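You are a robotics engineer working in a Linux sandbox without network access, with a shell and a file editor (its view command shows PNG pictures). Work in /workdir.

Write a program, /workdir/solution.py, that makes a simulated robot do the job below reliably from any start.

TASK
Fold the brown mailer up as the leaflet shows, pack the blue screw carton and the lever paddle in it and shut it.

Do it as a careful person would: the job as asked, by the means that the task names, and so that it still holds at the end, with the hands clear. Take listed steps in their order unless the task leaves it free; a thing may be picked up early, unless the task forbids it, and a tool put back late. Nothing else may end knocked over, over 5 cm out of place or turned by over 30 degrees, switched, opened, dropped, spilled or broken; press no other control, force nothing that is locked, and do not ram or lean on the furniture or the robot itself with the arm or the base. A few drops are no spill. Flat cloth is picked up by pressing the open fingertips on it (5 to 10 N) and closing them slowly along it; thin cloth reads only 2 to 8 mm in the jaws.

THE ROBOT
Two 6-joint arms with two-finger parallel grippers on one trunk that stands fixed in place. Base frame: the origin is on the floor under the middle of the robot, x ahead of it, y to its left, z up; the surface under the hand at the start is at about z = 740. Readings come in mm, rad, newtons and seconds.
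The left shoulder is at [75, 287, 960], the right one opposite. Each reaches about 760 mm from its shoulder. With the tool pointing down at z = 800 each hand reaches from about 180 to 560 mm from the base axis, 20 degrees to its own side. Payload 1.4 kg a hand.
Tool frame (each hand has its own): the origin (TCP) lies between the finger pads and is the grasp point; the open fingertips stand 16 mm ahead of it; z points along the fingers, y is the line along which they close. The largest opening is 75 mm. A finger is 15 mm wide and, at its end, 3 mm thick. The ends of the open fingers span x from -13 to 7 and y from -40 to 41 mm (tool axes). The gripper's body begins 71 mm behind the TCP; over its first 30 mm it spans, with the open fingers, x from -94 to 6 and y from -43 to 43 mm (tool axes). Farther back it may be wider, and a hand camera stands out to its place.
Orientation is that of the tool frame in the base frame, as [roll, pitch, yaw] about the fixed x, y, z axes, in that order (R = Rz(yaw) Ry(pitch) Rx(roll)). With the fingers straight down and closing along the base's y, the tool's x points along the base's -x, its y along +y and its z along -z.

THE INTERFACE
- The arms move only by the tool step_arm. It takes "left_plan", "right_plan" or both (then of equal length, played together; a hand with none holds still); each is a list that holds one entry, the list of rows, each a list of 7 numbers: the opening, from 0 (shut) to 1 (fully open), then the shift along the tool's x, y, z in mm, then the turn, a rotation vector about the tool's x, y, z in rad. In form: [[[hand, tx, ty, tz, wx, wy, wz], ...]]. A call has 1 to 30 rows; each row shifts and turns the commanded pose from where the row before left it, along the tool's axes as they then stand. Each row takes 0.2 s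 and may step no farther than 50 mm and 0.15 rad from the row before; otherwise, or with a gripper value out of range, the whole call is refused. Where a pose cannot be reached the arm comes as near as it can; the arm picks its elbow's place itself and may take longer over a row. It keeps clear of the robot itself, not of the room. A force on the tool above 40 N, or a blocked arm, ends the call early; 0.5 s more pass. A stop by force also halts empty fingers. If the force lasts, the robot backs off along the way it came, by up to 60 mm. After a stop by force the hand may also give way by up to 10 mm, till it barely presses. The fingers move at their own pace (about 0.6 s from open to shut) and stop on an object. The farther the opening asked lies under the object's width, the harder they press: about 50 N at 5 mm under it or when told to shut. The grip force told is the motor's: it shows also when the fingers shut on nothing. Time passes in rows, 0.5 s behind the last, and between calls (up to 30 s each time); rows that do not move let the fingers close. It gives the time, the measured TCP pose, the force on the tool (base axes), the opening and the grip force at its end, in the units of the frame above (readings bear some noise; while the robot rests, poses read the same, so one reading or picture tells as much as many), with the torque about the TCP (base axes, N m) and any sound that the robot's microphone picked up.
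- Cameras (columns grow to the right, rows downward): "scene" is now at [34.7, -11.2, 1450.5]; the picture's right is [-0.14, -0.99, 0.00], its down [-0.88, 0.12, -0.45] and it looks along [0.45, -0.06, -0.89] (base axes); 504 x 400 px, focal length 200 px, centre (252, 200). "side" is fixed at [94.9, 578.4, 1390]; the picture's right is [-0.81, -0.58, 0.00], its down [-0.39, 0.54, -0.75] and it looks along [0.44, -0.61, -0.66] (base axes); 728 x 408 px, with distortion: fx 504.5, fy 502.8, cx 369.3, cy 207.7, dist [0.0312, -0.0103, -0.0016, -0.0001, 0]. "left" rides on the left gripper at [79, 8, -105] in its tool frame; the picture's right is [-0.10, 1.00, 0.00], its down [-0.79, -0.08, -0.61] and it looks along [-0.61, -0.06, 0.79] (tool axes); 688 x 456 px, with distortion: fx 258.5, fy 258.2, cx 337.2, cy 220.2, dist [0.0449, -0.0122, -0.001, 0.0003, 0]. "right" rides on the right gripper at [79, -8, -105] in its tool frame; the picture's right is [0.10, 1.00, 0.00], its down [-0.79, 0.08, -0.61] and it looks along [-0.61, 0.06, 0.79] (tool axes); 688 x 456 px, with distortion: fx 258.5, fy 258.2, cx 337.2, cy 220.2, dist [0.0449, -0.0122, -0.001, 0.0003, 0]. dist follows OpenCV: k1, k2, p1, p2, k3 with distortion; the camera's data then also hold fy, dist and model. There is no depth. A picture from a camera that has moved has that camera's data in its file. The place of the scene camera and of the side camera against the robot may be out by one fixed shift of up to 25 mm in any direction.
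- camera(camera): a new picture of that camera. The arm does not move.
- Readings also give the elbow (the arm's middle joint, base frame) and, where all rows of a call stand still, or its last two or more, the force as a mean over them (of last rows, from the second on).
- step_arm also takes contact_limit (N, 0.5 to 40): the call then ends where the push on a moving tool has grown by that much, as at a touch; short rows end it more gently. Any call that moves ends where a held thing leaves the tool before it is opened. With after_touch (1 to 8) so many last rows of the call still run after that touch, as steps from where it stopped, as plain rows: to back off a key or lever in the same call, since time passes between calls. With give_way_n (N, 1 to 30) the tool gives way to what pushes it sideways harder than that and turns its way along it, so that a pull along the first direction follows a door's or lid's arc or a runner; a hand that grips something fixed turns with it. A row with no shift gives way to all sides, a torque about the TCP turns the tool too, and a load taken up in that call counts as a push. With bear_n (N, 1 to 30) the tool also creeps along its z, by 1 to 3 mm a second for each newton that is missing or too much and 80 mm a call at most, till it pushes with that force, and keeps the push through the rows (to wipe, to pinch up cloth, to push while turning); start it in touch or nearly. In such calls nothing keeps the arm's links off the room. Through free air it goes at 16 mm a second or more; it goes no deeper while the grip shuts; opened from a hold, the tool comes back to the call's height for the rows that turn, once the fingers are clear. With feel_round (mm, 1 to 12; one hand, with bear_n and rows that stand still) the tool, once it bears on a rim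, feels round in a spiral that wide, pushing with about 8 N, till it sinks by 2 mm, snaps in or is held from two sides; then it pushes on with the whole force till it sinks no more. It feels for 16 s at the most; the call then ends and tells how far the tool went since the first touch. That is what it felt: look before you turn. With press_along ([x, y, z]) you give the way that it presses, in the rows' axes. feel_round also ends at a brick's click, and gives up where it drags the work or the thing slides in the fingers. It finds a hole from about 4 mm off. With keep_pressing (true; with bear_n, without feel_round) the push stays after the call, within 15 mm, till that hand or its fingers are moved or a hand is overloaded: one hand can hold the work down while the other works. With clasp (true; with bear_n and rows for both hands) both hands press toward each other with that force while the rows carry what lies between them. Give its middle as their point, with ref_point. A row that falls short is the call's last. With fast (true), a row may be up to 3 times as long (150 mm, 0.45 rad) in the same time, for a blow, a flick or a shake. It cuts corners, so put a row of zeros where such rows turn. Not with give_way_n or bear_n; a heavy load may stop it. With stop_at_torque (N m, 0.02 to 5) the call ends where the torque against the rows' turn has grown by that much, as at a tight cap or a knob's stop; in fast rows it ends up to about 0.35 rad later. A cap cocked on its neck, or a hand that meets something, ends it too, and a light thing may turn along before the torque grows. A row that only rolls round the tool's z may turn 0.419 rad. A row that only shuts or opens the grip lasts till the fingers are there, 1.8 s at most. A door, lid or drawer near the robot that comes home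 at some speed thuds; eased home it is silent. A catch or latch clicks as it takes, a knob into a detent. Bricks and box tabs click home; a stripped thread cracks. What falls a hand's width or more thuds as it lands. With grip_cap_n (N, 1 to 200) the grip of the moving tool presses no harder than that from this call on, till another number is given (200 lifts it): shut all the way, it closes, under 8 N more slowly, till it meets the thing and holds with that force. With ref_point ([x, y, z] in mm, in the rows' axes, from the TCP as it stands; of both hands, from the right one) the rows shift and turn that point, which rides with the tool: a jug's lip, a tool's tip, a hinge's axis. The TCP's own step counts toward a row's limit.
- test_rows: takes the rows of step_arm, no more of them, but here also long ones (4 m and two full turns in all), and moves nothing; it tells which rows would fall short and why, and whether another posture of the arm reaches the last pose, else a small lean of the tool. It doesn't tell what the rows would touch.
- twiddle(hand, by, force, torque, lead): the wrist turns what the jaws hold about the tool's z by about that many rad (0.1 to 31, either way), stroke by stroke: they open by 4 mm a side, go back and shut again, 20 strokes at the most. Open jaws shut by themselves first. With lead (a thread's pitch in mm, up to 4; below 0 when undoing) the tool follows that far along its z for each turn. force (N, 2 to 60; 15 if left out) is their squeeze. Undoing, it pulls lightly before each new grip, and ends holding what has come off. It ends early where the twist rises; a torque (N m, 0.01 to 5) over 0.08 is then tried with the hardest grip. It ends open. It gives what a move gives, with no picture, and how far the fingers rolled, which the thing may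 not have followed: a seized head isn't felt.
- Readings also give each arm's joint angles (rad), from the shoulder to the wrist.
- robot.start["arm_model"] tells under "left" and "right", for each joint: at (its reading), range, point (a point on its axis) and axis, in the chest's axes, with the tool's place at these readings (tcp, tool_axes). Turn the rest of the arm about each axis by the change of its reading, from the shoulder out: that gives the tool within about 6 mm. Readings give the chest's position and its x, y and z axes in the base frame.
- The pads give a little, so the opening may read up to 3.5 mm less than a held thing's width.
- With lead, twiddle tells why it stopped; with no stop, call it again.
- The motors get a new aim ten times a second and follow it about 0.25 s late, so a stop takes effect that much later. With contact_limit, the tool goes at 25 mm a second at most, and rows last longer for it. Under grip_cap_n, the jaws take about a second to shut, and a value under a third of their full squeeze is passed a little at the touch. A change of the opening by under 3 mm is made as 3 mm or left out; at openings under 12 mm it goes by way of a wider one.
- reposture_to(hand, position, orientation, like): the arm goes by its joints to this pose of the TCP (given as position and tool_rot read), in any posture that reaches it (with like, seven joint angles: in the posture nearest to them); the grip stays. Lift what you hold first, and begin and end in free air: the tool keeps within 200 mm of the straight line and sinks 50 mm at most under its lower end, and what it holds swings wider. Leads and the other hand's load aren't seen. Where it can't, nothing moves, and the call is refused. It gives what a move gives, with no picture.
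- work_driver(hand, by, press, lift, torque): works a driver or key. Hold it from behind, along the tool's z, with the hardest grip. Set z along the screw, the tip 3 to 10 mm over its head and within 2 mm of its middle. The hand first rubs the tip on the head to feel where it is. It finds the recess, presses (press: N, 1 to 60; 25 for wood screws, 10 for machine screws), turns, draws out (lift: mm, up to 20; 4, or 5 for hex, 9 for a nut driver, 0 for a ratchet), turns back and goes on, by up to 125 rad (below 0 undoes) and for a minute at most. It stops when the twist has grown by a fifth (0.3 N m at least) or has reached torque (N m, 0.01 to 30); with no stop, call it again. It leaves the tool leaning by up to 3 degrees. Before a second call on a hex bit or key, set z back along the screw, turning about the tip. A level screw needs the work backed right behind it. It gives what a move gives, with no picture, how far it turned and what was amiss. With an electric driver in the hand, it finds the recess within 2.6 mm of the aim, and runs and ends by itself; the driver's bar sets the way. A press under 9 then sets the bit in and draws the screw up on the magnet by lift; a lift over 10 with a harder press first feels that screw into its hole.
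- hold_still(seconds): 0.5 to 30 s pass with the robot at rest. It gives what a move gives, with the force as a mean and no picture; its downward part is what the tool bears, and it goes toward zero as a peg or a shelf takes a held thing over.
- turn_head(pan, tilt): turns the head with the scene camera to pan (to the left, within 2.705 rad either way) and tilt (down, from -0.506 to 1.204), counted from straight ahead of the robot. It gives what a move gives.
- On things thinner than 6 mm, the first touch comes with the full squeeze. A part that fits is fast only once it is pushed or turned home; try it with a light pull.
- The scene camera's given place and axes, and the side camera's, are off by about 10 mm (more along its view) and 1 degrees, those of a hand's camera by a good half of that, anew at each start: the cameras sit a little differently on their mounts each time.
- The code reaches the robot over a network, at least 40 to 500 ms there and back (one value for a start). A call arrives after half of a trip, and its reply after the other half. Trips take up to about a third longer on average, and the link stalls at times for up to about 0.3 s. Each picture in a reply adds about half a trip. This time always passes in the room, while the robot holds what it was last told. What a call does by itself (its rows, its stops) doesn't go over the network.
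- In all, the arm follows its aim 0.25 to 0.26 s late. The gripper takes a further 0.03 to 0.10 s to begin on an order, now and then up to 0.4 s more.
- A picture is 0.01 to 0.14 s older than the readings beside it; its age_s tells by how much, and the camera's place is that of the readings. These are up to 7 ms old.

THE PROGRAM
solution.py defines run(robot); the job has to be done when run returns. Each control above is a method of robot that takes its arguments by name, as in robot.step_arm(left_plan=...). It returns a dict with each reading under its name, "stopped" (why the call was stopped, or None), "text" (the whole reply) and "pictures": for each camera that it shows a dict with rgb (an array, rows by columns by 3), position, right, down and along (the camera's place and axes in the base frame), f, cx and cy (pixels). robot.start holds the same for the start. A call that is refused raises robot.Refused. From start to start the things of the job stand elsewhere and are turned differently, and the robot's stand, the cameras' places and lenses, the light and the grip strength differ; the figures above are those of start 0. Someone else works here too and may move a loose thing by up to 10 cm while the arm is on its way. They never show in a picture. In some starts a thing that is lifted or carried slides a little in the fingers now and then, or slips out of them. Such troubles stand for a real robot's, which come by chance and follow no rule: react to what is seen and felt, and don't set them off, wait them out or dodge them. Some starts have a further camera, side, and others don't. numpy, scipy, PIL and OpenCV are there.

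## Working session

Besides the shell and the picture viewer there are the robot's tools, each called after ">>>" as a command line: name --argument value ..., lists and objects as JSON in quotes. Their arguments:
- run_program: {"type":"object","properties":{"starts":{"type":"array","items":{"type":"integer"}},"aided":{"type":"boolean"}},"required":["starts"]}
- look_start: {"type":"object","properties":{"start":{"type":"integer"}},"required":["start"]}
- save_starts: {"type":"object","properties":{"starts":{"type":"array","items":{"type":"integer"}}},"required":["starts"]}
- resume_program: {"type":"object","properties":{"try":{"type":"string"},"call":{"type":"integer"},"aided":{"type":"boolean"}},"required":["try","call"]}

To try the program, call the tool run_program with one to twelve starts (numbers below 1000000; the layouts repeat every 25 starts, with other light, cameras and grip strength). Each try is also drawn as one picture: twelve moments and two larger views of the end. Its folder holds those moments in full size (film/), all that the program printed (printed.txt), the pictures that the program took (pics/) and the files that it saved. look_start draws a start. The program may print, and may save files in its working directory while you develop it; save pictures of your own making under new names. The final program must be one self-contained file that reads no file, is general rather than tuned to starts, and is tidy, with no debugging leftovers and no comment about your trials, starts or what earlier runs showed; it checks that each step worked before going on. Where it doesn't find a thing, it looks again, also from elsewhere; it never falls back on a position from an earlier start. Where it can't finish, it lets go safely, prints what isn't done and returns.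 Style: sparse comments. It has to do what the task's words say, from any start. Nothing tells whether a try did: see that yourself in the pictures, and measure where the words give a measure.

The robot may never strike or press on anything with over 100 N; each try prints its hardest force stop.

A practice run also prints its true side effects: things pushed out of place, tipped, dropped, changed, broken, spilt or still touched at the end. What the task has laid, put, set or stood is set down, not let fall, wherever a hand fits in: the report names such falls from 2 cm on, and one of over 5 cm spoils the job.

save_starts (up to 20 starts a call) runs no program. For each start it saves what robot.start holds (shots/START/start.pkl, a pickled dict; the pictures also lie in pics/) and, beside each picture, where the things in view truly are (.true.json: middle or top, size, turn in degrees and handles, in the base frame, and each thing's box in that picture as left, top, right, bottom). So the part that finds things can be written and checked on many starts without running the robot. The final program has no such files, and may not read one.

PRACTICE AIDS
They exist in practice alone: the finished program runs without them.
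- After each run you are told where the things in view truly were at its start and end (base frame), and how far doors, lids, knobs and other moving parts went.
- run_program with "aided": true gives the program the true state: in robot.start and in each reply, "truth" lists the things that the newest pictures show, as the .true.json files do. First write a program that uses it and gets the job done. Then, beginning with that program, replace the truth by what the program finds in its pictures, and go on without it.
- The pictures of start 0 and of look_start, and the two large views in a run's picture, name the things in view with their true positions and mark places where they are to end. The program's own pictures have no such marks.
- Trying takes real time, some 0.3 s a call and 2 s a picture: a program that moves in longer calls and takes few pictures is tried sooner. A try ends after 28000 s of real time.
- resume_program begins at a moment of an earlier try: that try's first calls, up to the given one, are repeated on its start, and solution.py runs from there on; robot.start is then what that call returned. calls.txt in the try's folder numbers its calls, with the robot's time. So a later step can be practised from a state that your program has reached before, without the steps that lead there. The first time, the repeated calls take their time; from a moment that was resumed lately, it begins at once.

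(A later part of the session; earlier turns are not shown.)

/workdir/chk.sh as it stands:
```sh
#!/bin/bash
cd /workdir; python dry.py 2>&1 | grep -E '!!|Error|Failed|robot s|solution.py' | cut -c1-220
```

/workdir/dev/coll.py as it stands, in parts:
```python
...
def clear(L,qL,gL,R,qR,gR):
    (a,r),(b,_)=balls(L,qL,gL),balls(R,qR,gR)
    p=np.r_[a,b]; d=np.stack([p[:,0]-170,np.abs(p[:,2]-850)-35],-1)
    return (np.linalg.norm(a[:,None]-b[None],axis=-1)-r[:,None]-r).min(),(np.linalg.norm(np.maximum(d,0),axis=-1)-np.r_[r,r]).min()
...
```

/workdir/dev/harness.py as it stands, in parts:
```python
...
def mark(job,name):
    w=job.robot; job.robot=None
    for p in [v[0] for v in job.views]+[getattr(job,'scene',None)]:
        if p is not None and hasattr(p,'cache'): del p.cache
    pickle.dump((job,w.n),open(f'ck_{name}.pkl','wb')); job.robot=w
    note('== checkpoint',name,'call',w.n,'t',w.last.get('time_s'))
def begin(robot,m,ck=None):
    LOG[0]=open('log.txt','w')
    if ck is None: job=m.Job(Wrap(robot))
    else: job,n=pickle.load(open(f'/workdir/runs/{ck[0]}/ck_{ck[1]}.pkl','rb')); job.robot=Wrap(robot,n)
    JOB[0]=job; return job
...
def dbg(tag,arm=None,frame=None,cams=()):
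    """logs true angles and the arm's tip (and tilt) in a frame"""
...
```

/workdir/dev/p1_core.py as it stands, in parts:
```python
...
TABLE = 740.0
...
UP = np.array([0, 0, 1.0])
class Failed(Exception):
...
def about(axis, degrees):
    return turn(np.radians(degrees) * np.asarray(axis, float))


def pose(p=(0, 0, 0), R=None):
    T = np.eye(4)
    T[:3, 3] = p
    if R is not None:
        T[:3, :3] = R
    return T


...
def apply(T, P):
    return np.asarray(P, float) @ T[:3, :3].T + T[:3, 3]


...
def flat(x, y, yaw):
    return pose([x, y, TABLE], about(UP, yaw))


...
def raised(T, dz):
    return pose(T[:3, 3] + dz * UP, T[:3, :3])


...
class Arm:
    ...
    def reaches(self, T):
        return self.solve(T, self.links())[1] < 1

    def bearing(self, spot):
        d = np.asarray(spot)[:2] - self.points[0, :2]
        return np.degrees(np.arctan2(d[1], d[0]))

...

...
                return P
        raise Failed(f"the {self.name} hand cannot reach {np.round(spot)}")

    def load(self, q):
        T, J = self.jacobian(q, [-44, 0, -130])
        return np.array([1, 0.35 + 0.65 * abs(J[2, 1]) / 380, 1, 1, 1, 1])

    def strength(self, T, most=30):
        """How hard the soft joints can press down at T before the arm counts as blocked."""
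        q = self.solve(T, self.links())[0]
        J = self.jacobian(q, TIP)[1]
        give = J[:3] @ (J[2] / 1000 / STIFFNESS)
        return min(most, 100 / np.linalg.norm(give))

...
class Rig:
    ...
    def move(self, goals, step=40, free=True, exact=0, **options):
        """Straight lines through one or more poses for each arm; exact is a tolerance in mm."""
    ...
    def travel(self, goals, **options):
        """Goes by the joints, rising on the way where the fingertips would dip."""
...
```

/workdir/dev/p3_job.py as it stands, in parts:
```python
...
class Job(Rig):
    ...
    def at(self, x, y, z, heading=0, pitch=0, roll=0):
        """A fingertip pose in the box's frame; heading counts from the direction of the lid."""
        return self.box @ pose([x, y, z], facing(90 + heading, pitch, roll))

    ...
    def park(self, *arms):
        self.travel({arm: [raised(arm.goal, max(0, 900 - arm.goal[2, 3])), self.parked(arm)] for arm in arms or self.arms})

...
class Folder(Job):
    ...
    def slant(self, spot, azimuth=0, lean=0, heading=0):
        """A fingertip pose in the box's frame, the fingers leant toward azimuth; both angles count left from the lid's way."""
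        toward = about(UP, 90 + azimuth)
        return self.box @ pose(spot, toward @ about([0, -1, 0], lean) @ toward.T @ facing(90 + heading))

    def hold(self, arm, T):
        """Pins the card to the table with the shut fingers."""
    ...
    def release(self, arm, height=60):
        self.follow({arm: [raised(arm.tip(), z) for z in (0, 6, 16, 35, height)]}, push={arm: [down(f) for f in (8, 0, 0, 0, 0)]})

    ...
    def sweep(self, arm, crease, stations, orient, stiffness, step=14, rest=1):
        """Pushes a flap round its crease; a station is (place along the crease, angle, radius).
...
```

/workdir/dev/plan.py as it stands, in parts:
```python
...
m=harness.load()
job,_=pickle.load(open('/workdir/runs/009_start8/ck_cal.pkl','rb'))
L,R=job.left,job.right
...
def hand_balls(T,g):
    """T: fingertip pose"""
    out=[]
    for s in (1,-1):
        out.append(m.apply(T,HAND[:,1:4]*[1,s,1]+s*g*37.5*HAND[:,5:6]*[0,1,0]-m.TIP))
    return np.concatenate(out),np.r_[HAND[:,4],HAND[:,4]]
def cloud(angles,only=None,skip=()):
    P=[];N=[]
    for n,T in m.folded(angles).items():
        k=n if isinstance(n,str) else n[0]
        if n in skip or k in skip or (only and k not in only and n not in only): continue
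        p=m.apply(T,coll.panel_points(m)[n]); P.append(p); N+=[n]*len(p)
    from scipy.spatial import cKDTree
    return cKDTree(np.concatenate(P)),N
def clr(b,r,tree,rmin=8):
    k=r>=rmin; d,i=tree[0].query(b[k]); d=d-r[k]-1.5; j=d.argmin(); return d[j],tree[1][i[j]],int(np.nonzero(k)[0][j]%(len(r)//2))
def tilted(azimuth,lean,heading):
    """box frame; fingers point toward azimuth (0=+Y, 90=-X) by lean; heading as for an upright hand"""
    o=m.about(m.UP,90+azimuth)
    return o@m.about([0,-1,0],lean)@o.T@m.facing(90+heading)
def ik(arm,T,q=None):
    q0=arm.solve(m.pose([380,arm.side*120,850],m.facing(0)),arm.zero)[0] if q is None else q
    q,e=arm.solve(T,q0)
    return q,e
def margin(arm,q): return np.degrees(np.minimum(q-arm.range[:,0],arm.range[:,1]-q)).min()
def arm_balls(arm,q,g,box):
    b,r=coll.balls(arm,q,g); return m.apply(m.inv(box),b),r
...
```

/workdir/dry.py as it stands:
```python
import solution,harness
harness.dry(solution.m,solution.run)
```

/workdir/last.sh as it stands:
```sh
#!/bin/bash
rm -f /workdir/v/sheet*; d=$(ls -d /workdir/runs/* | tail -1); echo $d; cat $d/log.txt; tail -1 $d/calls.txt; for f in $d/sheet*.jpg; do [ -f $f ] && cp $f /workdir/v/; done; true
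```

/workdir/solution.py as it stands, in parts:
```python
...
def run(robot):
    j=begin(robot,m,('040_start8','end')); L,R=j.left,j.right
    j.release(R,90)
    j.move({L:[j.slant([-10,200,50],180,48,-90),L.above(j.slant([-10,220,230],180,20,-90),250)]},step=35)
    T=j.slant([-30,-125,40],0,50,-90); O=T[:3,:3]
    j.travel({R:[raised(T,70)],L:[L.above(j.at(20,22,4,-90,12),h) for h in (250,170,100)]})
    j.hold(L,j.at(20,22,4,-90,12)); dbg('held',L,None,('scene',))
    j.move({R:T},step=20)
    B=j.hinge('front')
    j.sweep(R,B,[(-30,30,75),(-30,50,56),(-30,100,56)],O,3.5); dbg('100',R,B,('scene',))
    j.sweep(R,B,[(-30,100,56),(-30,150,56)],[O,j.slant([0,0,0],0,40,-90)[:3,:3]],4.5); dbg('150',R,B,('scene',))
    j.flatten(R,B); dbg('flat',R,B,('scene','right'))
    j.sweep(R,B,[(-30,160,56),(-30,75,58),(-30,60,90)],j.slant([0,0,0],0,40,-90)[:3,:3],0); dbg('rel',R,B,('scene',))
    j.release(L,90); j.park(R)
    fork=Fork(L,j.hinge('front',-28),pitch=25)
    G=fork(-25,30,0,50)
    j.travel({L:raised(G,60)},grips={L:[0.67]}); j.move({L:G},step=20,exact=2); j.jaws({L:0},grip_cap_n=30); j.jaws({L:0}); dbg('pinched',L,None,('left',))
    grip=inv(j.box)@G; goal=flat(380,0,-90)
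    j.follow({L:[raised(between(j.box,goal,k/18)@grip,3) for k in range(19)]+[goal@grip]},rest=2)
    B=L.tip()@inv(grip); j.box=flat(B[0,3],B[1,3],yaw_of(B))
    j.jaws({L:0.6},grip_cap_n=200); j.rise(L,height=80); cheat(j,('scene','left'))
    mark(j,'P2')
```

```bash
cd /workdir; python - <<'E'
s=open('dev/p1_core.py').read()
s=s.replace('''    def load(self, q):
''','''    def above(self, T, height):
        """T lifted to that height over the table, and tipped away from the shoulder as far as the reach needs."""
        spot = np.r_[T[:2, 3], TABLE + height]
        axis = about(UP, self.bearing(spot)) @ [0, -1, 0]
        for extra in range(0, 70, 4):
            P = pose(spot, about(axis, extra) @ T[:3, :3])
            if self.reaches(raised(P, 10)):
                return P
        raise Failed(f"the {self.name} hand cannot reach {np.round(spot)}")

    def load(self, q):
''')
open('dev/p1_core.py','w').write(s)
s=open('solution.py').read()
s=s.replace("j.slant([-10,220,230],180,20,-90)]","L.above(j.slant([-10,220,230],180,20,-90),250)]").replace("L:j.at(20,22,250,-90,12)})","L:[L.above(j.at(20,22,4,-90,12),h) for h in (250,170,100)]})")
open('solution.py','w').write(s)
E
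./chk.sh
```

```text
  !! clearance arms/platform [-17.   85.7] ['run:15', 'sweep:229']
  !! clearance arms/platform [-8.7 78.5] ['run:16', 'flatten:240']
  !! clearance arms/platform [-2.2 70.9] ['run:16', 'flatten:240']
  !! clearance arms/platform [-0.1 68.8] ['run:16', 'flatten:240']
  !! clearance arms/platform [-0.5 69.8] ['run:16', 'flatten:240']
  !! clearance arms/platform [-0.9 70.8] ['run:16', 'flatten:240']
  !! clearance arms/platform [-3.4 67.7] ['run:17', 'sweep:229']
 robot s 50.2
```

```bash
cd /workdir; cat > /tmp/s1.py <<'E'
import sys; sys.path.insert(0,'/workdir/dev')
from plan import *
import itertools
job.__class__=m.Folder; job.box=m.flat(379,-75,-5)
tree=cloud({'back':87,'lid':-28,'tuck':22,'front':150},only=('back','lid','tuck','front','wing'))
res=[]
for hx,hp,hr,px,pl in itertools.product((-60,-20,20,60),(5,15,25),(0,5),(-60,-25,25,60),(45,55)):
    H=job.at(hx,22,3,-90,hp,-hr); qL,e=ik(L,H)
    if e>1: continue
    T=job.slant([px,-5,18],0,pl,-90); qR,e=ik(R,T)
    if e>1: continue
    c=coll.clear(L,qL,0,R,qR,0); b,r=arm_balls(L,qL,0,job.box)
    L.q=qL;L.aim=qL;R.q=qR;R.aim=qR
    res.append((round(c[0]),round(c[1]),hx,hp,hr,px,pl,round(clr(b,r,tree)[0]),round(L.strength(H)),round(R.strength(T))))
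for r in sorted(res,reverse=True)[:25]: print(r)
print(job.at(0,0,0,-90,0,-5)[:3,2], job.box[:3,1])
E
python /tmp/s1.py
```

```text
(86, 8, -60, 25, 5, 60, 55, 1, 19, 20)
(80, 8, -60, 25, 0, 60, 55, 5, 21, 20)
(73, 8, -60, 25, 5, 60, 45, 1, 19, 20)
(71, 25, -60, 15, 5, 60, 55, 2, 23, 20)
(66, 24, -60, 15, 0, 60, 55, 6, 26, 20)
(64, 25, -60, 15, 5, 60, 45, 2, 23, 20)
(64, 8, -60, 25, 5, 25, 55, 1, 19, 21)
(62, 48, -20, 25, 5, 60, 55, 0, 18, 20)
(62, 8, -60, 25, 0, 60, 45, 5, 21, 20)
(59, 24, -60, 15, 0, 60, 45, 6, 26, 20)
(57, 8, -60, 25, 0, 25, 55, 5, 21, 21)
(55, 48, -20, 25, 0, 60, 55, 5, 20, 20)
(55, 44, -60, 5, 5, 60, 55, 3, 28, 20)
(55, 8, -60, 25, 5, 25, 45, 1, 19, 22)
(52, 48, -20, 25, 5, 60, 45, 0, 18, 20)
(51, 44, -60, 5, 5, 60, 45, 3, 28, 20)
(51, 43, -60, 5, 0, 60, 55, 6, 30, 20)
(51, 42, 60, 5, 5, -60, 55, 3, 22, 25)
(51, 25, -60, 15, 5, 25, 55, 2, 23, 21)
(49, 64, -20, 15, 5, 60, 55, 2, 22, 20)
(48, 8, -60, 25, 0, 25, 45, 5, 21, 22)
(47, 43, -60, 5, 0, 60, 45, 6, 30, 20)
(45, 48, -20, 25, 0, 60, 45, 5, 20, 20)
(45, 24, -60, 15, 0, 25, 55, 6, 26, 21)
(43, 64, -20, 15, 0, 60, 55, 6, 24, 20)
[-0.  -0.1 -1. ] [0.1 1.  0. ]
```

```bash
cd /workdir; python - <<'E'
s=open('solution.py').read()
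s=s.replace("j.at(20,22,4,-90,12)","j.at(-55,22,4,-90,10)").replace("[-30,-125,40],0,50","[40,-125,40],0,52").replace("(-30,","(40,").replace("j.slant([0,0,0],0,40,-90)","j.slant([0,0,0],0,52,-90)")
open('solution.py','w').write(s)
E
./chk.sh
```

```text
 robot s 50.400000000000006
```

>>> resume_program --try "040_start8" --call 124 --aided true

```text
start 8: the program ran to its end; ended at 272 s after 38 calls; force stops 0; side effects: none; picture: runs/041_start8/film.png
truly, at the start (base frame, mm): brown mailer middle [426.0, -13.0, 741.0], turned -79.0 degrees; blue screw carton middle [332.0, 430.0, 750.0], turned -137.0 degrees; brown mailer inside top [430.0, -12.0, 743.0], turned -79.0 degrees; lever paddle middle [528.0, -310.0, 748.0], turned -148.0 degrees; brown mailer left inner wall middle [388.0, 180.0, 741.0], turned to 0.0 degrees (shut 90.0, open 0.0); brown mailer right front ear middle [361.0, -143.0, 741.0], turned to -0.0 degrees (shut 90.0, open 0.0); brown mailer left wall top middle [395.0, 146.0, 741.0], turned to 0.0 degrees (shut 90.0, open 0.0); brown mailer left outer wall middle [402.0, 111.0, 741.0], turned to -0.0 degrees (shut 90.0, open 0.0); brown mailer front wall middle [339.0, -30.0, 741.0], turned to 0.0 degrees (shut 90.0, open 0.0); brown mailer left front ear middle [318.0, 83.0, 741.0], turned to -0.0 degrees (shut 90.0, open 0.0); brown mailer right outer wall middle [450.0, -137.0, 741.0], turned to -0.0 degrees (shut 90.0, open 0.0); brown mailer right wall top middle [456.0, -172.0, 741.0], turned to 0.0 degrees (shut 90.0, open 0.0); brown mailer left back ear middle [490.0, 116.0, 741.0], turned to 0.0 degrees (shut 90.0, open 0.0); brown mailer right inner wall middle [463.0, -207.0, 741.0], turned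 to 0.0 degrees (shut 90.0, open 0.0); brown mailer right back ear middle [534.0, -109.0, 741.0], turned to 0.0 degrees (shut 90.0, open 0.0); brown mailer back wall middle [513.0, 4.0, 741.0], turned to -0.0 degrees (shut 90.0, open 0.0)
truly, at the end (base frame, mm): brown mailer middle [402.0, 0.0, 741.0], turned -89.0 degrees; blue screw carton middle [332.0, 430.0, 750.0], turned -137.0 degrees; brown mailer inside top [406.0, 0.0, 743.0], turned -89.0 degrees; lever paddle middle [528.0, -310.0, 748.0], turned -148.0 degrees; brown mailer front wall middle [345.0, -1.0, 774.0], turned to 88.7 degrees (shut 90.0, open 0.0); brown mailer left front ear middle [328.0, 109.0, 772.0], turned to -36.2 degrees (shut 90.0, open 0.0); brown mailer lid middle [497.0, 1.0, 851.0], turned to -27.5 degrees (shut 90.0, open 0.0); brown mailer back wall middle [462.0, 1.0, 774.0], turned to 83.2 degrees (shut 90.0, open 0.0); brown mailer left lid wing middle [495.0, 107.0, 852.0], turned to 1.3 degrees (shut 90.0, open 0.0); brown mailer left outer wall middle [400.0, 126.0, 742.0], turned to 0.6 degrees (shut 90.0, open 0.0); brown mailer right front ear middle [333.0, -112.0, 772.0], turned to -32.5 degrees (shut 90.0, open 0.0); brown mailer left back ear middle [474.0, 112.0, 771.0], turned to -33.9 degrees (shut 90.0, open 0.0); brown mailer left wall top middle [399.0, 162.0, 742.0], turned to 0.3 degrees (shut 90.0, open 0.0); brown mailer tuck flap middle [534.0, 2.0, 925.0], turned to 22.0 degrees (shut 90.0, open 0.0); brown mailer right lid wing middle [499.0, -105.0, 852.0], turned to 0.1 degrees (shut 90.0, open 0.0); brown mailer right outer wall middle [404.0, -126.0, 742.0], turned to 0.0 degrees (shut 90.0, open 0.0)
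truly, parts that move: brown mailer left inner wall turns from 90 (shut) to 0 (open) degrees: 0 at the start, 0 to 0.1 on the way, 0.1 at the end; brown mailer right front ear turns from 90 (shut) to 0 (open) degrees: -0 at the start, -60.4 to -0 on the way, -32.5 at the end; brown mailer left wall top turns from 90 (shut) to 0 (open) degrees: 0 at the start, 0 to 0.3 on the way, 0.3 at the end; brown mailer left outer wall turns from 90 (shut) to 0 (open) degrees: -0 at the start, -0 to 0.7 on the way, 0.6 at the end; brown mailer front wall turns from 90 (shut) to 0 (open) degrees: 0 at the start, 0 to 157.7 on the way, 88.7 at the end; brown mailer left front ear turns from 90 (shut) to 0 (open) degrees: -0 at the start, -67.2 to -0 on the way, -36.2 at the end; brown mailer right outer wall turns from 90 (shut) to 0 (open) degrees: -0 at the start, -0 to 0.4 on the way, 0 at the end; brown mailer right wall top turns from 90 (shut) to 0 (open) degrees: 0 at the start, 0 to 0 on the way, 0 at the end
```

```bash
cd /workdir; ./last.sh
```

```text
/workdir/runs/041_start8
hold 27.6
#133 held | box [394.0, -72.0, 741.0] -5.0 0 | back=87 front=62 Lbe=-34 lid=-28 Rbe=-34
     tip [-61.4  26.7  -4.8] goal [-59.1  26.5  -2.7] rot err [ 0.2  0.2 -0.1] F [ -1.3   1.8 -29.4] open 0.0 grip 38.0
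#136 100 | box [394.0, -72.0, 741.0] -5.0 0 | back=87 front=105 Lbe=-34 lid=-28 Rbe=-34
     tip [-14.6  37.2  56.5] goal [-9.7 40.  55.1] rot err [-0.4  1.2  0.4] F [ -4.2 -12.5   5.9] open 0.0 grip 39.0
#138 150 | box [394.0, -72.0, 741.0] -5.0 0 | back=87 front=143 Lbe=-34 Lfe=-16 lid=-28 Rbe=-34
     tip [-44.   37.1  33.3] goal [-48.5  40.   28. ] rot err [-2.4  0.5 -0.7] F [-11.4  10.3 -15.1] open 0.0 grip 38.4
#139 flatten [146.  56.] | box [394.0, -72.0, 741.0] -5.0 0 | back=87 front=144 Lbe=-34 Lfe=-20 lid=-28 Rbe=-34
     tip [-46.2  37.2  31.5] goal [-44.   37.1  33.3] rot err [ 0.3 -0.   0.3] F [ -8.9   4.1 -13.8] open 0.0 grip 38.6
#140 flatten [151.  55.] | box [394.0, -72.0, 741.0] -5.0 0 | back=87 front=148 Lbe=-34 Lfe=-32 lid=-28 Rbe=-34
     tip [-48.3  36.5  26.4] goal [-46.2  37.2  31.5] rot err [ 0.4 -0.3  0.3] F [-10.3  -2.8 -17.6] open 0.0 grip 37.8
#141 flatten [160.  54.] | box [394.0, -72.0, 741.0] -5.0 0 | back=87 front=157 Lbe=-34 Lfe=-65 lid=-28 Rbe=-34
     tip [-51.   36.6  18.9] goal [-48.3  36.5  26.4] rot err [ 1.  -0.8  0.5] F [ -7.6  -3.  -18. ] open 0.0 grip 38.1
#142 flatten [161.  54.] | box [394.0, -72.0, 741.0] -5.0 0 | back=87 front=158 Lbe=-34 Lfe=-66 lid=-28 Rbe=-34
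     tip [-51.4  36.6  17.3] goal [-51.   36.6  18.9] rot err [ 0.3 -0.1  0.2] F [ -8.   -2.  -22.4] open 0.0 grip 38.1
#143 flatten [162.  55.] | box [394.0, -72.0, 741.0] -5.0 0 | back=87 front=158 Lbe=-34 Lfe=-67 lid=-28 Rbe=-34
     tip [-51.8  36.3  17. ] goal [-51.4  36.6  17.3] rot err [ 0.  -0.1  0.1] F [ -7.5  -1.5 -23.5] open 0.0 grip 37.4
#145 flat | box [394.0, -72.0, 741.0] -5.0 0 | back=87 front=158 Lbe=-34 Lfe=-67 lid=-28 Rbe=-34 Rfe=-60
     tip [-51.7  36.   16.7] goal [-51.4  36.6  17.3] rot err [ 0.  -0.1  0.1] F [ -7.6  -1.1 -23.3] open 0.0 grip 37.4
#147 rel | box [394.0, -72.0, 741.0] -5.0 0 | back=87 front=93 Lbe=-34 Lfe=-36 lid=-28 Rbe=-34 Rfe=-33
     tip [46.  39.8 79.2] goal [45.  40.  77.9] rot err [ 0.4  0.3 -0.1] F [3.4 7.8 6.9] open 0.0 grip 38.1
#157 pinched | box [393.0, -66.0, 742.0] -5.0 0 | back=84 front=89 Lbe=-34 Lfe=-36 lid=-28 Rbe=-34 Rfe=-32
     tip [-29.5 -51.3  30.8] goal [-28.  -56.5  31.5] rot err [0.8 0.4 0.3] F [-7.9 12.2  2.9] open 2.4 grip 28.1
#162 truth | box [402.0, 0.0, 741.0] -89.0 0 | back=83 front=89 Lbe=-34 Lfe=-36 lid=-28 Rfe=-32 tuck flap=22
     believed box was off by [-1.8 -0.9] -0.5
== checkpoint P2 call 162 t 270.4
== checkpoint end call 162 t 270.4
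real s 106.5 {'step_arm': array([29., 96., 65.]), 'camera': array([ 9., 10.,  0.])}
162 271.2 s camera
```

View /workdir/v/sheet0.jpg

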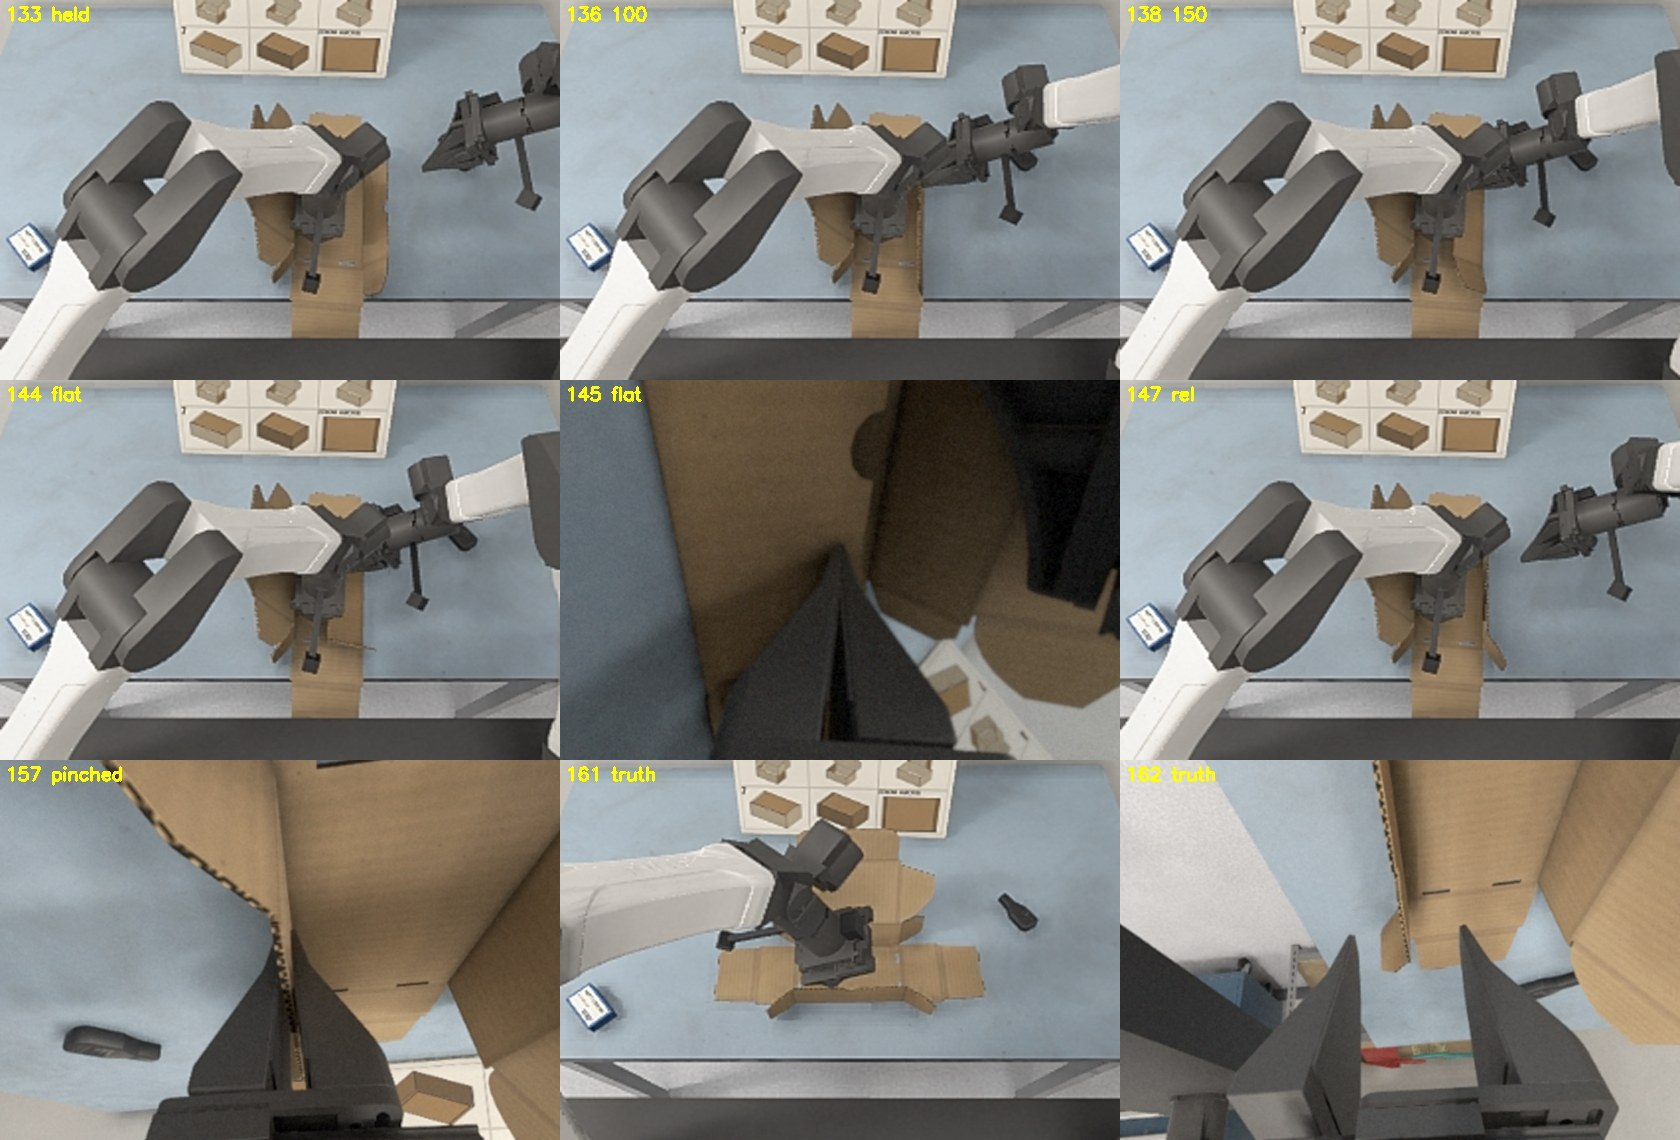

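```bash
cd /workdir
cat > /tmp/s2.py <<'E'
import sys; sys.path.insert(0,'/workdir/dev')
from plan import *
import itertools
job.__class__=m.Folder
for cx in (380,):
  job.box=m.flat(cx,0,-90)
  for f in (1,-1):
    me,other=(('back ear',1),('front ear',1))[::f]
    print('f',f)
    for e in (-34,0,45,90,135,165):
        A={'back':85,'lid':-28,'tuck':22,'front':90,me:e,other:-34 if f>0 else 92}
        tree=cloud(A,skip=(me,'floor','outer','rim','inner')); ear=cloud(A,only=(me,))
        a=np.radians(e); r=40; off=7
        p=[90+r*np.cos(a)+off*np.sin(a),f*(56.5-r*np.sin(a)+off*np.cos(a)),14]
        res=[]
        for az,lean,h in itertools.product(range(0,181,15),(25,35,45,55),range(-30,211,30)):
            T=m.pose(p,tilted(az,lean,h)); b,rr=hand_balls(T,0)
            c=min(clr(b,rr,tree)[0]-8,clr(b,rr,ear)[0]+3,(b[:,2]-rr)[rr>=8].min()-8)
            if c<0: continue
            q,err=ik(R,job.box@T)
            if err<1 and margin(R,q)>4: res.append((round(c,1),az,lean,h,round(margin(R,q))))
        print(e,len(res),sorted(res,reverse=True)[:9])
E
python /tmp/s2.py | sed 's/np.float64//g'
```

```text
f 1
-34 14 [((3.7), 45, 55, 120, 29), ((2.6), 60, 55, 120, 28), ((2.4), 45, 55, 90, 35), ((2.4), 30, 55, 90, 32), ((2.3), 45, 55, 0, 43), ((2.3), 45, 45, 120, 28), ((2.0), 45, 55, -30, 43), ((1.7), 120, 35, 0, 10), ((1.0), 75, 55, 120, 23)]
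0 29 [((7.6), 120, 45, 30, 9), ((7.4), 105, 45, 0, 33), ((6.1), 105, 55, 30, 28), ((5.1), 105, 35, -30, 39), ((5.0), 105, 45, 30, 34), ((4.3), 90, 55, 0, 33), ((4.2), 105, 55, 0, 26), ((3.9), 120, 45, 0, 8), ((3.9), 90, 45, -30, 43)]
45 44 [((11.3), 90, 35, -30, 53), ((10.0), 90, 45, 0, 43), ((9.2), 75, 35, -30, 56), ((9.1), 105, 45, 0, 41), ((9.1), 75, 45, -30, 46), ((8.3), 75, 55, 0, 37), ((8.3), 75, 45, 0, 47), ((7.3), 60, 45, -30, 45), ((7.0), 90, 55, 0, 33)]
90 67 [((11.1), 60, 35, -30, 48), ((11.1), 45, 45, -30, 33), ((10.9), 45, 55, 0, 28), ((10.4), 90, 45, 120, 23), ((10.0), 60, 45, -30, 41), ((9.6), 45, 35, -30, 41), ((9.6), 30, 55, -30, 23), ((9.1), 75, 45, 60, 48), ((9.1), 75, 45, -30, 48)]
135 55 [((10.5), 75, 45, 90, 46), ((10.4), 30, 45, -30, 34), ((10.0), 60, 45, 60, 43), ((9.7), 60, 45, 90, 38), ((9.6), 90, 45, 120, 28), ((9.5), 15, 45, 0, 39), ((9.4), 75, 45, 120, 34), ((9.1), 75, 35, 120, 33), ((9.1), 15, 35, -30, 44)]
165 35 [((10.7), 0, 45, 0, 52), ((9.0), 15, 45, 0, 44), ((8.5), 15, 35, 60, 58), ((8.4), 45, 35, 90, 50), ((8.3), 45, 45, 60, 43), ((8.3), 15, 25, 90, 66), ((8.1), 30, 35, 60, 54), ((7.5), 75, 55, 120, 37), ((7.5), 0, 25, 90, 70)]
f -1
-34 90 [((12.4), 0, 25, 150, 24), ((11.9), 15, 35, 120, 20), ((11.3), 0, 35, 120, 28), ((11.2), 0, 45, 60, 27), ((11.1), 15, 45, 90, 17), ((11.1), 0, 35, 90, 31), ((11.1), 0, 25, 120, 32), ((11.0), 15, 25, 150, 21), ((10.6), 30, 35, 150, 10)]
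0 113 [((12.1), 0, 25, 150, 19), ((12.0), 15, 25, 150, 15), ((11.9), 45, 35, 150, 9), ((11.9), 15, 35, 120, 20), ((11.3), 30, 45, 90, 11), ((11.3), 30, 35, 150, 11), ((11.3), 0, 35, 120, 27), ((11.1), 45, 45, 120, 6), ((11.1), 30, 35, 120, 15)]
45 131 [((11.4), 60, 45, 120, 15), ((11.4), 30, 45, -30, 16), ((11.1), 45, 45, 120, 12), ((11.1), 45, 45, -30, 20), ((10.9), 75, 55, 120, 19), ((10.9), 75, 55, 30, 34), ((10.9), 45, 55, 90, 9), ((10.9), 45, 55, 0, 15), ((10.9), 45, 35, 150, 6)]
90 68 [((11.8), 75, 35, -30, 48), ((11.3), 60, 45, 0, 34), ((11.1), 60, 35, -30, 39), ((11.1), 45, 45, -30, 26), ((10.9), 75, 55, 30, 39), ((10.9), 45, 55, 0, 20), ((10.1), 75, 45, 0, 45), ((10.0), 75, 45, 30, 43), ((10.0), 60, 45, -30, 33)]
135 15 [((4.2), 75, 55, -30, 39), ((3.3), 60, 55, -30, 28), ((2.6), 150, 25, 120, 30), ((2.5), 90, 35, 60, 57), ((2.1), 90, 25, 60, 63), ((1.8), 90, 45, 90, 47), ((1.6), 105, 45, 120, 25), ((1.6), 105, 25, 90, 60), ((1.3), 60, 45, -30, 33)]
165 14 [((5.5), 165, 25, 90, 21), ((4.8), 180, 25, 90, 14), ((4.5), 150, 35, 120, 24), ((4.4), 150, 25, 90, 30), ((4.3), 120, 25, 60, 49), ((3.4), 150, 35, 90, 21), ((3.0), 165, 35, 90, 8), ((2.8), 135, 25, 90, 41), ((2.6), 120, 35, 90, 51)]
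```

```bash
cd /workdir; cat >> dev/p3_job.py <<'E'

    def fold_ear(self, arm, s, f):
        """Swings an ear flat against its wall; s is 1 on the right and f is 1 at the back."""
        x, z = np.array([s, 0, 0]), np.array([0, -f, 0])
        crease = self.box @ pose([s * 90, f * HALF_DEPTH, 14], np.c_[x, np.cross(z, x), z])
        heading, stations = EAR_PATHS[f]
        turns = [self.slant([0, 0, 0], s * azimuth, lean, s * heading)[:3, :3] for *_, azimuth, lean in stations]
        stations = [(0, angle, radius) for angle, radius, *_ in stations]
        a, r = np.radians(stations[0][1]), stations[0][2]
        start = pose(apply(crease, [r * np.cos(a), 0, r * np.sin(a)]), turns[0])
        outside = pose(start[:3, 3] + self.box[:3, :3] @ [s * 55, 0, 25], turns[0])
        self.travel({arm: raised(outside, 50)}, grips={arm: [0]})
        self.move({arm: [outside, start]}, step=20)
        dbg('start', arm, crease, (arm.name,))
        self.sweep(arm, crease, stations[:5], turns[:5], 1.5)
        dbg('half', arm, crease, ('scene',))
        self.sweep(arm, crease, stations[4:], turns[4:], 1.5, step=10, rest=2)
        dbg('end', arm, crease, ('scene', arm.name))
        self.sweep(arm, crease, stations[:2:-1], turns[:2:-1], 0, step=20)
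        self.move({arm: arm.goal @ pose([0, 0, -70])}, step=30)
        dbg('back', arm, crease, ('scene',))


# The hand's heading, then the fingertip's angle and radius with the azimuth and lean of the fingers.
EAR_PATHS = {
    1: (0, [(-65, 53, 98, 50), (-35, 44, 98, 50), (0, 40, 95, 48), (45, 38, 85, 48), (85, 38, 55, 46), (125, 38, 28, 45), (160, 38, 8, 44)]),
    -1: (90, [(-75, 50, 70, 35), (-35, 42, 70, 35), (0, 40, 70, 35), (45, 38, 80, 38), (85, 38, 95, 40), (125, 38, 115, 35), (160, 38, 140, 32)]),
}
E
cat > solution.py <<'E'
import sys; sys.path.insert(0,'/workdir/dev')
from harness import *
m=load(); globals().update({k:v for k,v in m.__dict__.items() if k[0]!='_'})
@guard
def run(robot):
    j=begin(robot,m,('041_start8','P2')); L,R=j.left,j.right
    j.hold(L,j.at(-45,0,4,-90,20)); dbg('held',L,None)
    j.fold_ear(R,1,1); j.fold_ear(R,1,-1)
    mark(j,'right')
    j.release(L,110); j.park(L)
    j.travel({R:[raised(R.goal,80),j.at(35,0,110,90,20)]})
    j.hold(R,j.at(35,0,4,90,20)); dbg('held',R,None)
    j.fold_ear(L,-1,1); j.fold_ear(L,-1,-1)
    mark(j,'ears')
E
./chk.sh
```

```text
  !! clearance arms/platform [ -0.5 143.7] ['run:8', 'fold_ear:260', 'sweep:229']
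  !! clearance arms/platform [  3.9 137.3] ['run:8', 'fold_ear:262', 'sweep:229']
  !! clearance arms/platform [  3.  105.1] ['run:13', 'fold_ear:260', 'sweep:229']
  !! clearance arms/platform [-12.6 138.6] ['run:13', 'fold_ear:260', 'sweep:229']
  !! clearance arms/platform [-11.  138.6] ['run:13', 'fold_ear:262', 'sweep:229']
 robot s 86.2
```

```bash
cd /workdir; cat > /tmp/s3.py <<'E'
import sys; sys.path.insert(0,'/workdir/dev')
from plan import *
import itertools
job.__class__=m.Folder
job.box=m.flat(385,0,-90)
W={}
for f in (1,-1):
    h,st=m.EAR_PATHS[f]; W[f]=[]
    for a,r,az,lean in st[3:]:
        a=np.radians(a); T=job.slant([90+r*np.cos(a),f*(56.5-r*np.sin(a)),14],az,lean,h); W[f].append(ik(R,T)[0])
for standing in (0,1):
    A={'back':85,'lid':-28,'tuck':22,'front':90,('back ear',-1):92 if standing else -34,('front ear',-1):92 if standing else -34}
    tree=cloud(A,skip=('floor','outer','rim','inner'))
    res=[]
    for x,y,az,lean,h in itertools.product((-80,-65,-50,-35,-20),(-25,0,25),(-60,-90,-120),(10,20,30,40),(0,-30,-60,-90,-120)):
        T=m.pose([x,y,3],tilted(az,lean,h)); b,rr=hand_balls(T,0)
        c=clr(b,rr,tree)[0]
        if c<1: continue
        q,err=ik(L,job.box@T)
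        if err>1: continue
        cs=[min(coll.clear(L,q,0,R,w,0)[0] for w in W[f]) for f in (1,-1)]
        L.q=L.aim=q
        res.append((round(min(cs)),[round(c) for c in cs],round(c),x,y,az,lean,h,round(L.strength(job.box@T))))
    print(standing)
    for r in sorted(res,reverse=True)[:12]: print(r)
E
python /tmp/s3.py | sed 's/np.float64//g'
```

```text
0
(92, [123, 92], 3, -80, -25, -90, 40, 0, 25)
(87, [120, 87], 4, -80, 0, -60, 40, 0, 18)
(85, [120, 85], 8, -80, -25, -60, 40, 0, 19)
(74, [107, 74], 8, -80, -25, -60, 30, 0, 21)
(72, [106, 72], 3, -65, 0, -60, 40, 0, 18)
(61, [96, 61], 14, -80, 0, -60, 40, -30, 18)
(59, [90, 59], 6, -65, -25, -60, 30, 0, 20)
(57, [83, 57], 10, -80, -25, -60, 20, 0, 26)
(56, [92, 56], 1, -50, -25, -60, 40, 0, 17)
(55, [93, 55], 1, -80, -25, -60, 40, -30, 18)
(51, [79, 51], 6, -80, 0, -60, 30, -30, 20)
(48, [82, 48], 14, -65, 0, -60, 40, -30, 17)
1
(13, [36, 13], 6, -35, -25, -60, 20, 0, 23)
(7, [35, 7], 6, -35, 0, -60, 30, -30, 19)
(6, [39, 6], 5, -20, 0, -60, 40, -30, 15)
(-1, [21, -1], 6, -20, -25, -60, 20, 0, 22)
(-4, [28, -4], 2, -35, 25, -90, 40, -90, 18)
(-6, [20, -6], 6, -20, 0, -60, 30, -30, 18)
(-7, [9, -7], 5, -35, -25, -60, 20, -30, 24)
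(-8, [25, -8], 2, -35, 0, -90, 40, -90, 19)
(-8, [25, -8], 2, -35, -25, -90, 40, -90, 19)
(-8, [25, -8], 2, -65, 0, -60, 20, -60, 24)
(-9, [22, -9], 6, -35, 0, -90, 30, -60, 23)
(-10, [24, -10], 2, -35, 0, -60, 40, -60, 15)
```

```bash
cd /workdir; cat > /tmp/s4.py <<'E'
import sys; sys.path.insert(0,'/workdir/dev')
from plan import *
import itertools
job.__class__=m.Folder
job.box=m.flat(385,0,-90)
qH=ik(L,job.slant([-35,-22,3],-65,22,0))[0]
grid=list(itertools.product(range(0,181,15),(25,35,45,53),range(-30,151,30)))
Rs=np.array([tilted(*g) for g in grid]); D=np.degrees(np.arccos(np.clip((np.einsum('aij,bij->ab',Rs,Rs)-1)/2,-1,1)))
for f,oth in ((-1,-34),(1,92),(1,-34),(-1,92)):
    me,other=(('back ear',1),('front ear',1))[::f]
    C=[]
    for e in (-34,0,45,90,130,165):
        A={'back':85,'lid':-28,'tuck':22,'front':90,me:e,other:oth}
        tree=cloud(A,skip=(me,'floor','outer','rim','inner')); ear=cloud(A,only=(me,))
        a=np.radians(e); r=38; off=7
        p=[90+r*np.cos(a)+off*np.sin(a),f*(56.5-r*np.sin(a)+off*np.cos(a)),14]
        row=[]
        for R_ in Rs:
            T=m.pose(p,R_); b,rr=hand_balls(T,0)
            c=min(clr(b,rr,tree)[0]-3,clr(b,rr,ear)[0]+6,(b[:,2]-rr)[rr>=8].min()-5)
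            if c>-3:
                q,err=ik(R,job.box@T)
                c=min(c,(coll.clear(L,qH,0,R,q,0)[0]-10)/2,margin(R,q)-4) if err<1 else -99
            row.append(c)
        C.append(np.array(row))
    cost=lambda c:np.maximum(12-c,0)**2
    V=cost(C[0]); back=[]
    for c in C[1:]:
        M=V[:,None]+D**2/40; back.append(M.argmin(0)); V=M.min(0)+cost(c)
    k=[V.argmin()]
    for b in back[::-1]: k.append(b[k[-1]])
    print(f,oth,round(V.min()),[(grid[i],round(c[i])) for i,c in zip(k[::-1],C)])
E
python /tmp/s4.py | sed 's/np.float64//g'
```

```text
-1 -34 39 [((30, 35, 90), 10), ((45, 35, 90), 10), ((75, 45, 90), 12), ((90, 45, 90), 11), ((105, 45, 90), 12), ((120, 53, 90), 11)]
1 92 188 [((120, 35, 0), 4), ((105, 45, 0), 10), ((90, 45, 0), 13), ((75, 45, -30), 12), ((60, 45, -30), 9), ((0, 35, -30), 6)]
1 -34 111 [((120, 35, 0), 4), ((105, 45, 0), 10), ((75, 45, 0), 11), ((45, 45, 0), 12), ((30, 45, 0), 12), ((15, 45, 0), 13)]
-1 92 88 [((15, 45, 60), 12), ((45, 45, 60), 9), ((60, 45, 60), 12), ((75, 45, 60), 12), ((90, 35, 60), 7), ((120, 25, 60), 8)]
```

```bash
cd /workdir; python - <<'E'
s=open('dev/p3_job.py').read()
i=s.index('EAR_PATHS = {')
s=s[:i]+'''EAR_PATHS = {
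    1: (0, [(-65, 53, 108, 44), (-38, 44, 108, 44), (-8, 40, 103, 45), (36, 38, 78, 45), (80, 38, 48, 45), (122, 38, 30, 45), (160, 38, 15, 45)]),
    -1: (60, [(-75, 50, 20, 42), (-40, 42, 20, 42), (-8, 39, 42, 44), (36, 38, 60, 45), (80, 38, 75, 44), (122, 38, 92, 36), (160, 38, 120, 27)]),
}
'''
open('dev/p3_job.py','w').write(s)
E
cat > solution.py <<'E'
import sys; sys.path.insert(0,'/workdir/dev')
from harness import *
m=load(); globals().update({k:v for k,v in m.__dict__.items() if k[0]!='_'})
@guard
def run(robot):
    j=begin(robot,m,('041_start8','P2')); L,R=j.left,j.right
    j.hold(L,j.slant([-35,-22,4],-65,22,0)); dbg('held',L,None)
    j.fold_ear(R,1,1); j.fold_ear(R,1,-1)
    mark(j,'right')
    j.release(L,110); j.park(L)
    H=j.slant([35,-22,4],65,22,0)
    j.travel({R:[raised(R.goal,50),raised(H,110)]})
    j.hold(R,H); dbg('held',R,None)
    j.fold_ear(L,-1,1); j.fold_ear(L,-1,-1)
    mark(j,'ears')
E
./chk.sh
```

```text
  File "/workdir/solution.py", line 8, in run
    raise Failed(f"the {self.name} hand cannot reach {np.round(T[:3, 3])}")
prog.Failed: the right hand cannot reach [ 494. -169.  829.]
 robot s 9.600000000000001
```

>>> resume_program --try "041_start8" --call 162 --aided true

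```text
start 8: the program ran to its end; ended at 282 s after 5 calls; force stops 0; side effects: spares is still touched; picture: runs/042_start8/film.png
truly, at the start (base frame, mm): brown mailer middle [426.0, -13.0, 741.0], turned -79.0 degrees; blue screw carton middle [332.0, 430.0, 750.0], turned -137.0 degrees; brown mailer inside top [430.0, -12.0, 743.0], turned -79.0 degrees; lever paddle middle [528.0, -310.0, 748.0], turned -148.0 degrees; brown mailer left inner wall middle [388.0, 180.0, 741.0], turned to 0.0 degrees (shut 90.0, open 0.0); brown mailer right front ear middle [361.0, -143.0, 741.0], turned to -0.0 degrees (shut 90.0, open 0.0); brown mailer left wall top middle [395.0, 146.0, 741.0], turned to 0.0 degrees (shut 90.0, open 0.0); brown mailer left outer wall middle [402.0, 111.0, 741.0], turned to -0.0 degrees (shut 90.0, open 0.0); brown mailer front wall middle [339.0, -30.0, 741.0], turned to 0.0 degrees (shut 90.0, open 0.0); brown mailer left front ear middle [318.0, 83.0, 741.0], turned to -0.0 degrees (shut 90.0, open 0.0); brown mailer right outer wall middle [450.0, -137.0, 741.0], turned to -0.0 degrees (shut 90.0, open 0.0); brown mailer right wall top middle [456.0, -172.0, 741.0], turned to 0.0 degrees (shut 90.0, open 0.0); brown mailer left back ear middle [490.0, 116.0, 741.0], turned to 0.0 degrees (shut 90.0, open 0.0); brown mailer right inner wall middle [463.0, -207.0, 741.0], turned to 0.0 degrees (shut 90.0, open 0.0); brown mailer right back ear middle [534.0, -109.0, 741.0], turned to 0.0 degrees (shut 90.0, open 0.0); brown mailer back wall middle [513.0, 4.0, 741.0], turned to -0.0 degrees (shut 90.0, open 0.0)
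truly, at the end (base frame, mm): brown mailer middle [402.0, 0.0, 741.0], turned -89.0 degrees; blue screw carton middle [332.0, 430.0, 750.0], turned -137.0 degrees; brown mailer inside top [406.0, 0.0, 743.0], turned -89.0 degrees; lever paddle middle [528.0, -310.0, 748.0], turned -148.0 degrees; brown mailer front wall middle [345.0, -1.0, 774.0], turned to 88.7 degrees (shut 90.0, open 0.0); brown mailer left front ear middle [328.0, 109.0, 772.0], turned to -36.2 degrees (shut 90.0, open 0.0); brown mailer left outer wall middle [400.0, 126.0, 742.0], turned to 0.6 degrees (shut 90.0, open 0.0); brown mailer back wall middle [462.0, 1.0, 774.0], turned to 83.2 degrees (shut 90.0, open 0.0); brown mailer left back ear middle [474.0, 112.0, 771.0], turned to -33.9 degrees (shut 90.0, open 0.0); brown mailer left wall top middle [399.0, 162.0, 742.0], turned to 0.3 degrees (shut 90.0, open 0.0); brown mailer lid middle [497.0, 1.0, 851.0], turned to -27.5 degrees (shut 90.0, open 0.0); brown mailer left inner wall middle [399.0, 197.0, 743.0], turned to 0.1 degrees (shut 90.0, open 0.0); brown mailer right front ear middle [333.0, -112.0, 772.0], turned to -32.5 degrees (shut 90.0, open 0.0); brown mailer left lid wing middle [495.0, 107.0, 852.0], turned to 1.3 degrees (shut 90.0, open 0.0); brown mailer right outer wall middle [404.0, -126.0, 742.0], turned to 0.0 degrees (shut 90.0, open 0.0); brown mailer right back ear middle [478.0, -110.0, 771.0], turned to -33.9 degrees (shut 90.0, open 0.0)
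truly, parts that move: brown mailer left inner wall turns from 90 (shut) to 0 (open) degrees: 0 at the start, 0 to 0.1 on the way, 0.1 at the end; brown mailer right front ear turns from 90 (shut) to 0 (open) degrees: -0 at the start, -32.5 to -0 on the way, -32.5 at the end; brown mailer left wall top turns from 90 (shut) to 0 (open) degrees: 0 at the start, 0 to 0.3 on the way, 0.3 at the end; brown mailer left outer wall turns from 90 (shut) to 0 (open) degrees: -0 at the start, -0 to 0.7 on the way, 0.6 at the end; brown mailer front wall turns from 90 (shut) to 0 (open) degrees: 0 at the start, 0 to 157.7 on the way, 88.7 at the end; brown mailer left front ear turns from 90 (shut) to 0 (open) degrees: -0 at the start, -67.2 to -0 on the way, -36.2 at the end; brown mailer right outer wall turns from 90 (shut) to 0 (open) degrees: -0 at the start, -0 to 0.4 on the way, 0 at the end; brown mailer right wall top turns from 90 (shut) to 0 (open) degrees: 0 at the start, 0 to 0 on the way, 0 at the end
```

```bash
cd /workdir; ./last.sh
```

```text
/workdir/runs/042_start8
hold 21.8
#167 held | box [402.0, 0.0, 741.0] -89.0 0 | back=83 front=89 Lbe=-34 Lfe=-36 lid=-28 Rbe=-34 Rfe=-32
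     tip [-39.9 -28.3   0.7] goal [-39.1 -27.9   1.2] rot err [-0.   0.2  0. ] F [  0.3   1.1 -24.2] open 0.0 grip 39.9
Traceback (most recent call last):
  File "/workdir/dev/harness.py", line 70, in run
    try: f(robot)
         ~^^^^^^^
  File "solution.py", line 8, in run
    j.fold_ear(R,1,1); j.fold_ear(R,1,-1)
    ~~~~~~~~~~^^^^^^^
  File "/workdir/dev/p3_job.py", line 255, in fold_ear
    self.travel({arm: raised(outside, 50)}, grips={arm: [0]})
    ~~~~~~~~~~~^^^^^^^^^^^^^^^^^^^^^^^^^^^^^^^^^^^^^^^^^^^^^^
  File "/workdir/dev/p1_core.py", line 327, in travel
    self.follow(paths, free=True, **options)
    ~~~~~~~~~~~^^^^^^^^^^^^^^^^^^^^^^^^^^^^^
  File "/workdir/dev/p1_core.py", line 284, in follow
    aims[arm] = arm.aims(path, forces)
                ~~~~~~~~^^^^^^^^^^^^^^
  File "/workdir/dev/p1_core.py", line 212, in aims
    raise Failed(f"the {self.name} hand cannot reach {np.round(T[:3, 3])}")
prog.Failed: the right hand cannot reach [ 494. -169.  829.]

== checkpoint end call 167 t 281.5
real s 12.7 {'step_arm': array([ 5., 12., 10.])}
167 281.5 s step_arm
```

View /workdir/v/sheet0.jpg

```text
The path /workdir/v/sheet0.jpg does not exist. Please provide a valid path.
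```

```bash
cd /workdir; python - <<'E'
s=open('dev/p1_core.py').read()
i=s.index('    def above('); k=s.index('    def load(')
s=s[:i]+'''    def eased(self, T):
        """T, tipped away from the shoulder as far as the reach needs."""
        axis = about(UP, self.bearing(T[:3, 3])) @ [0, -1, 0]
        for extra in range(0, 70, 3):
            P = pose(T[:3, 3], about(axis, extra) @ T[:3, :3])
            if self.reaches(raised(P, 10)):
                return P
        raise Failed(f"the {self.name} hand cannot reach {np.round(T[:3, 3])}")

    def above(self, T, height):
        return self.eased(raised(T, TABLE + height - T[2, 3]))

'''+s[k:]
open('dev/p1_core.py','w').write(s)
s=open('dev/p3_job.py').read()
s=s.replace('''        turns = [self.slant([0, 0, 0], s * azimuth, lean, s * heading)[:3, :3] for *_, azimuth, lean in stations]
        stations = [(0, angle, radius) for angle, radius, *_ in stations]
        a, r = np.radians(stations[0][1]), stations[0][2]
        start = pose(apply(crease, [r * np.cos(a), 0, r * np.sin(a)]), turns[0])
        outside = pose(start[:3, 3] + self.box[:3, :3] @ [s * 55, 0, 25], turns[0])
        self.travel({arm: raised(outside, 50)}, grips={arm: [0]})
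        self.move({arm: [outside, start]}, step=20)
''','''        poses = [arm.eased(pose(apply(crease, about([0, -1, 0], angle) @ [radius, 0, 0]),
                                self.slant([0, 0, 0], s * azimuth, lean, s * heading)[:3, :3]))
                 for angle, radius, azimuth, lean in stations]
        turns = [T[:3, :3] for T in poses]
        stations = [(0, angle, radius) for angle, radius, *_ in stations]
        outside = pose(poses[0][:3, 3] + self.box[:3, :3] @ [s * 60, 0, 0], turns[0])
        self.travel({arm: arm.above(outside, 85)}, grips={arm: [0]})
        self.move({arm: [arm.above(outside, 35), poses[0]]}, step=20)
''')
open('dev/p3_job.py','w').write(s)
E
./chk.sh
```

```text
  !! clearance arms/platform [151.3  -1.2] ['run:8', 'fold_ear:256']
  !! clearance arms/platform [118.4  -4.7] ['run:8', 'fold_ear:257']
  !! clearance arms/platform [106.7   8.2] ['run:8', 'fold_ear:259', 'sweep:229']
  !! clearance arms/platform [145.7  -1.7] ['run:14', 'fold_ear:256']
  !! clearance arms/platform [105.   -5.3] ['run:14', 'fold_ear:257']
  !! clearance arms/platform [107.6  12.7] ['run:14', 'fold_ear:259', 'sweep:229']
 robot s 87.0
```

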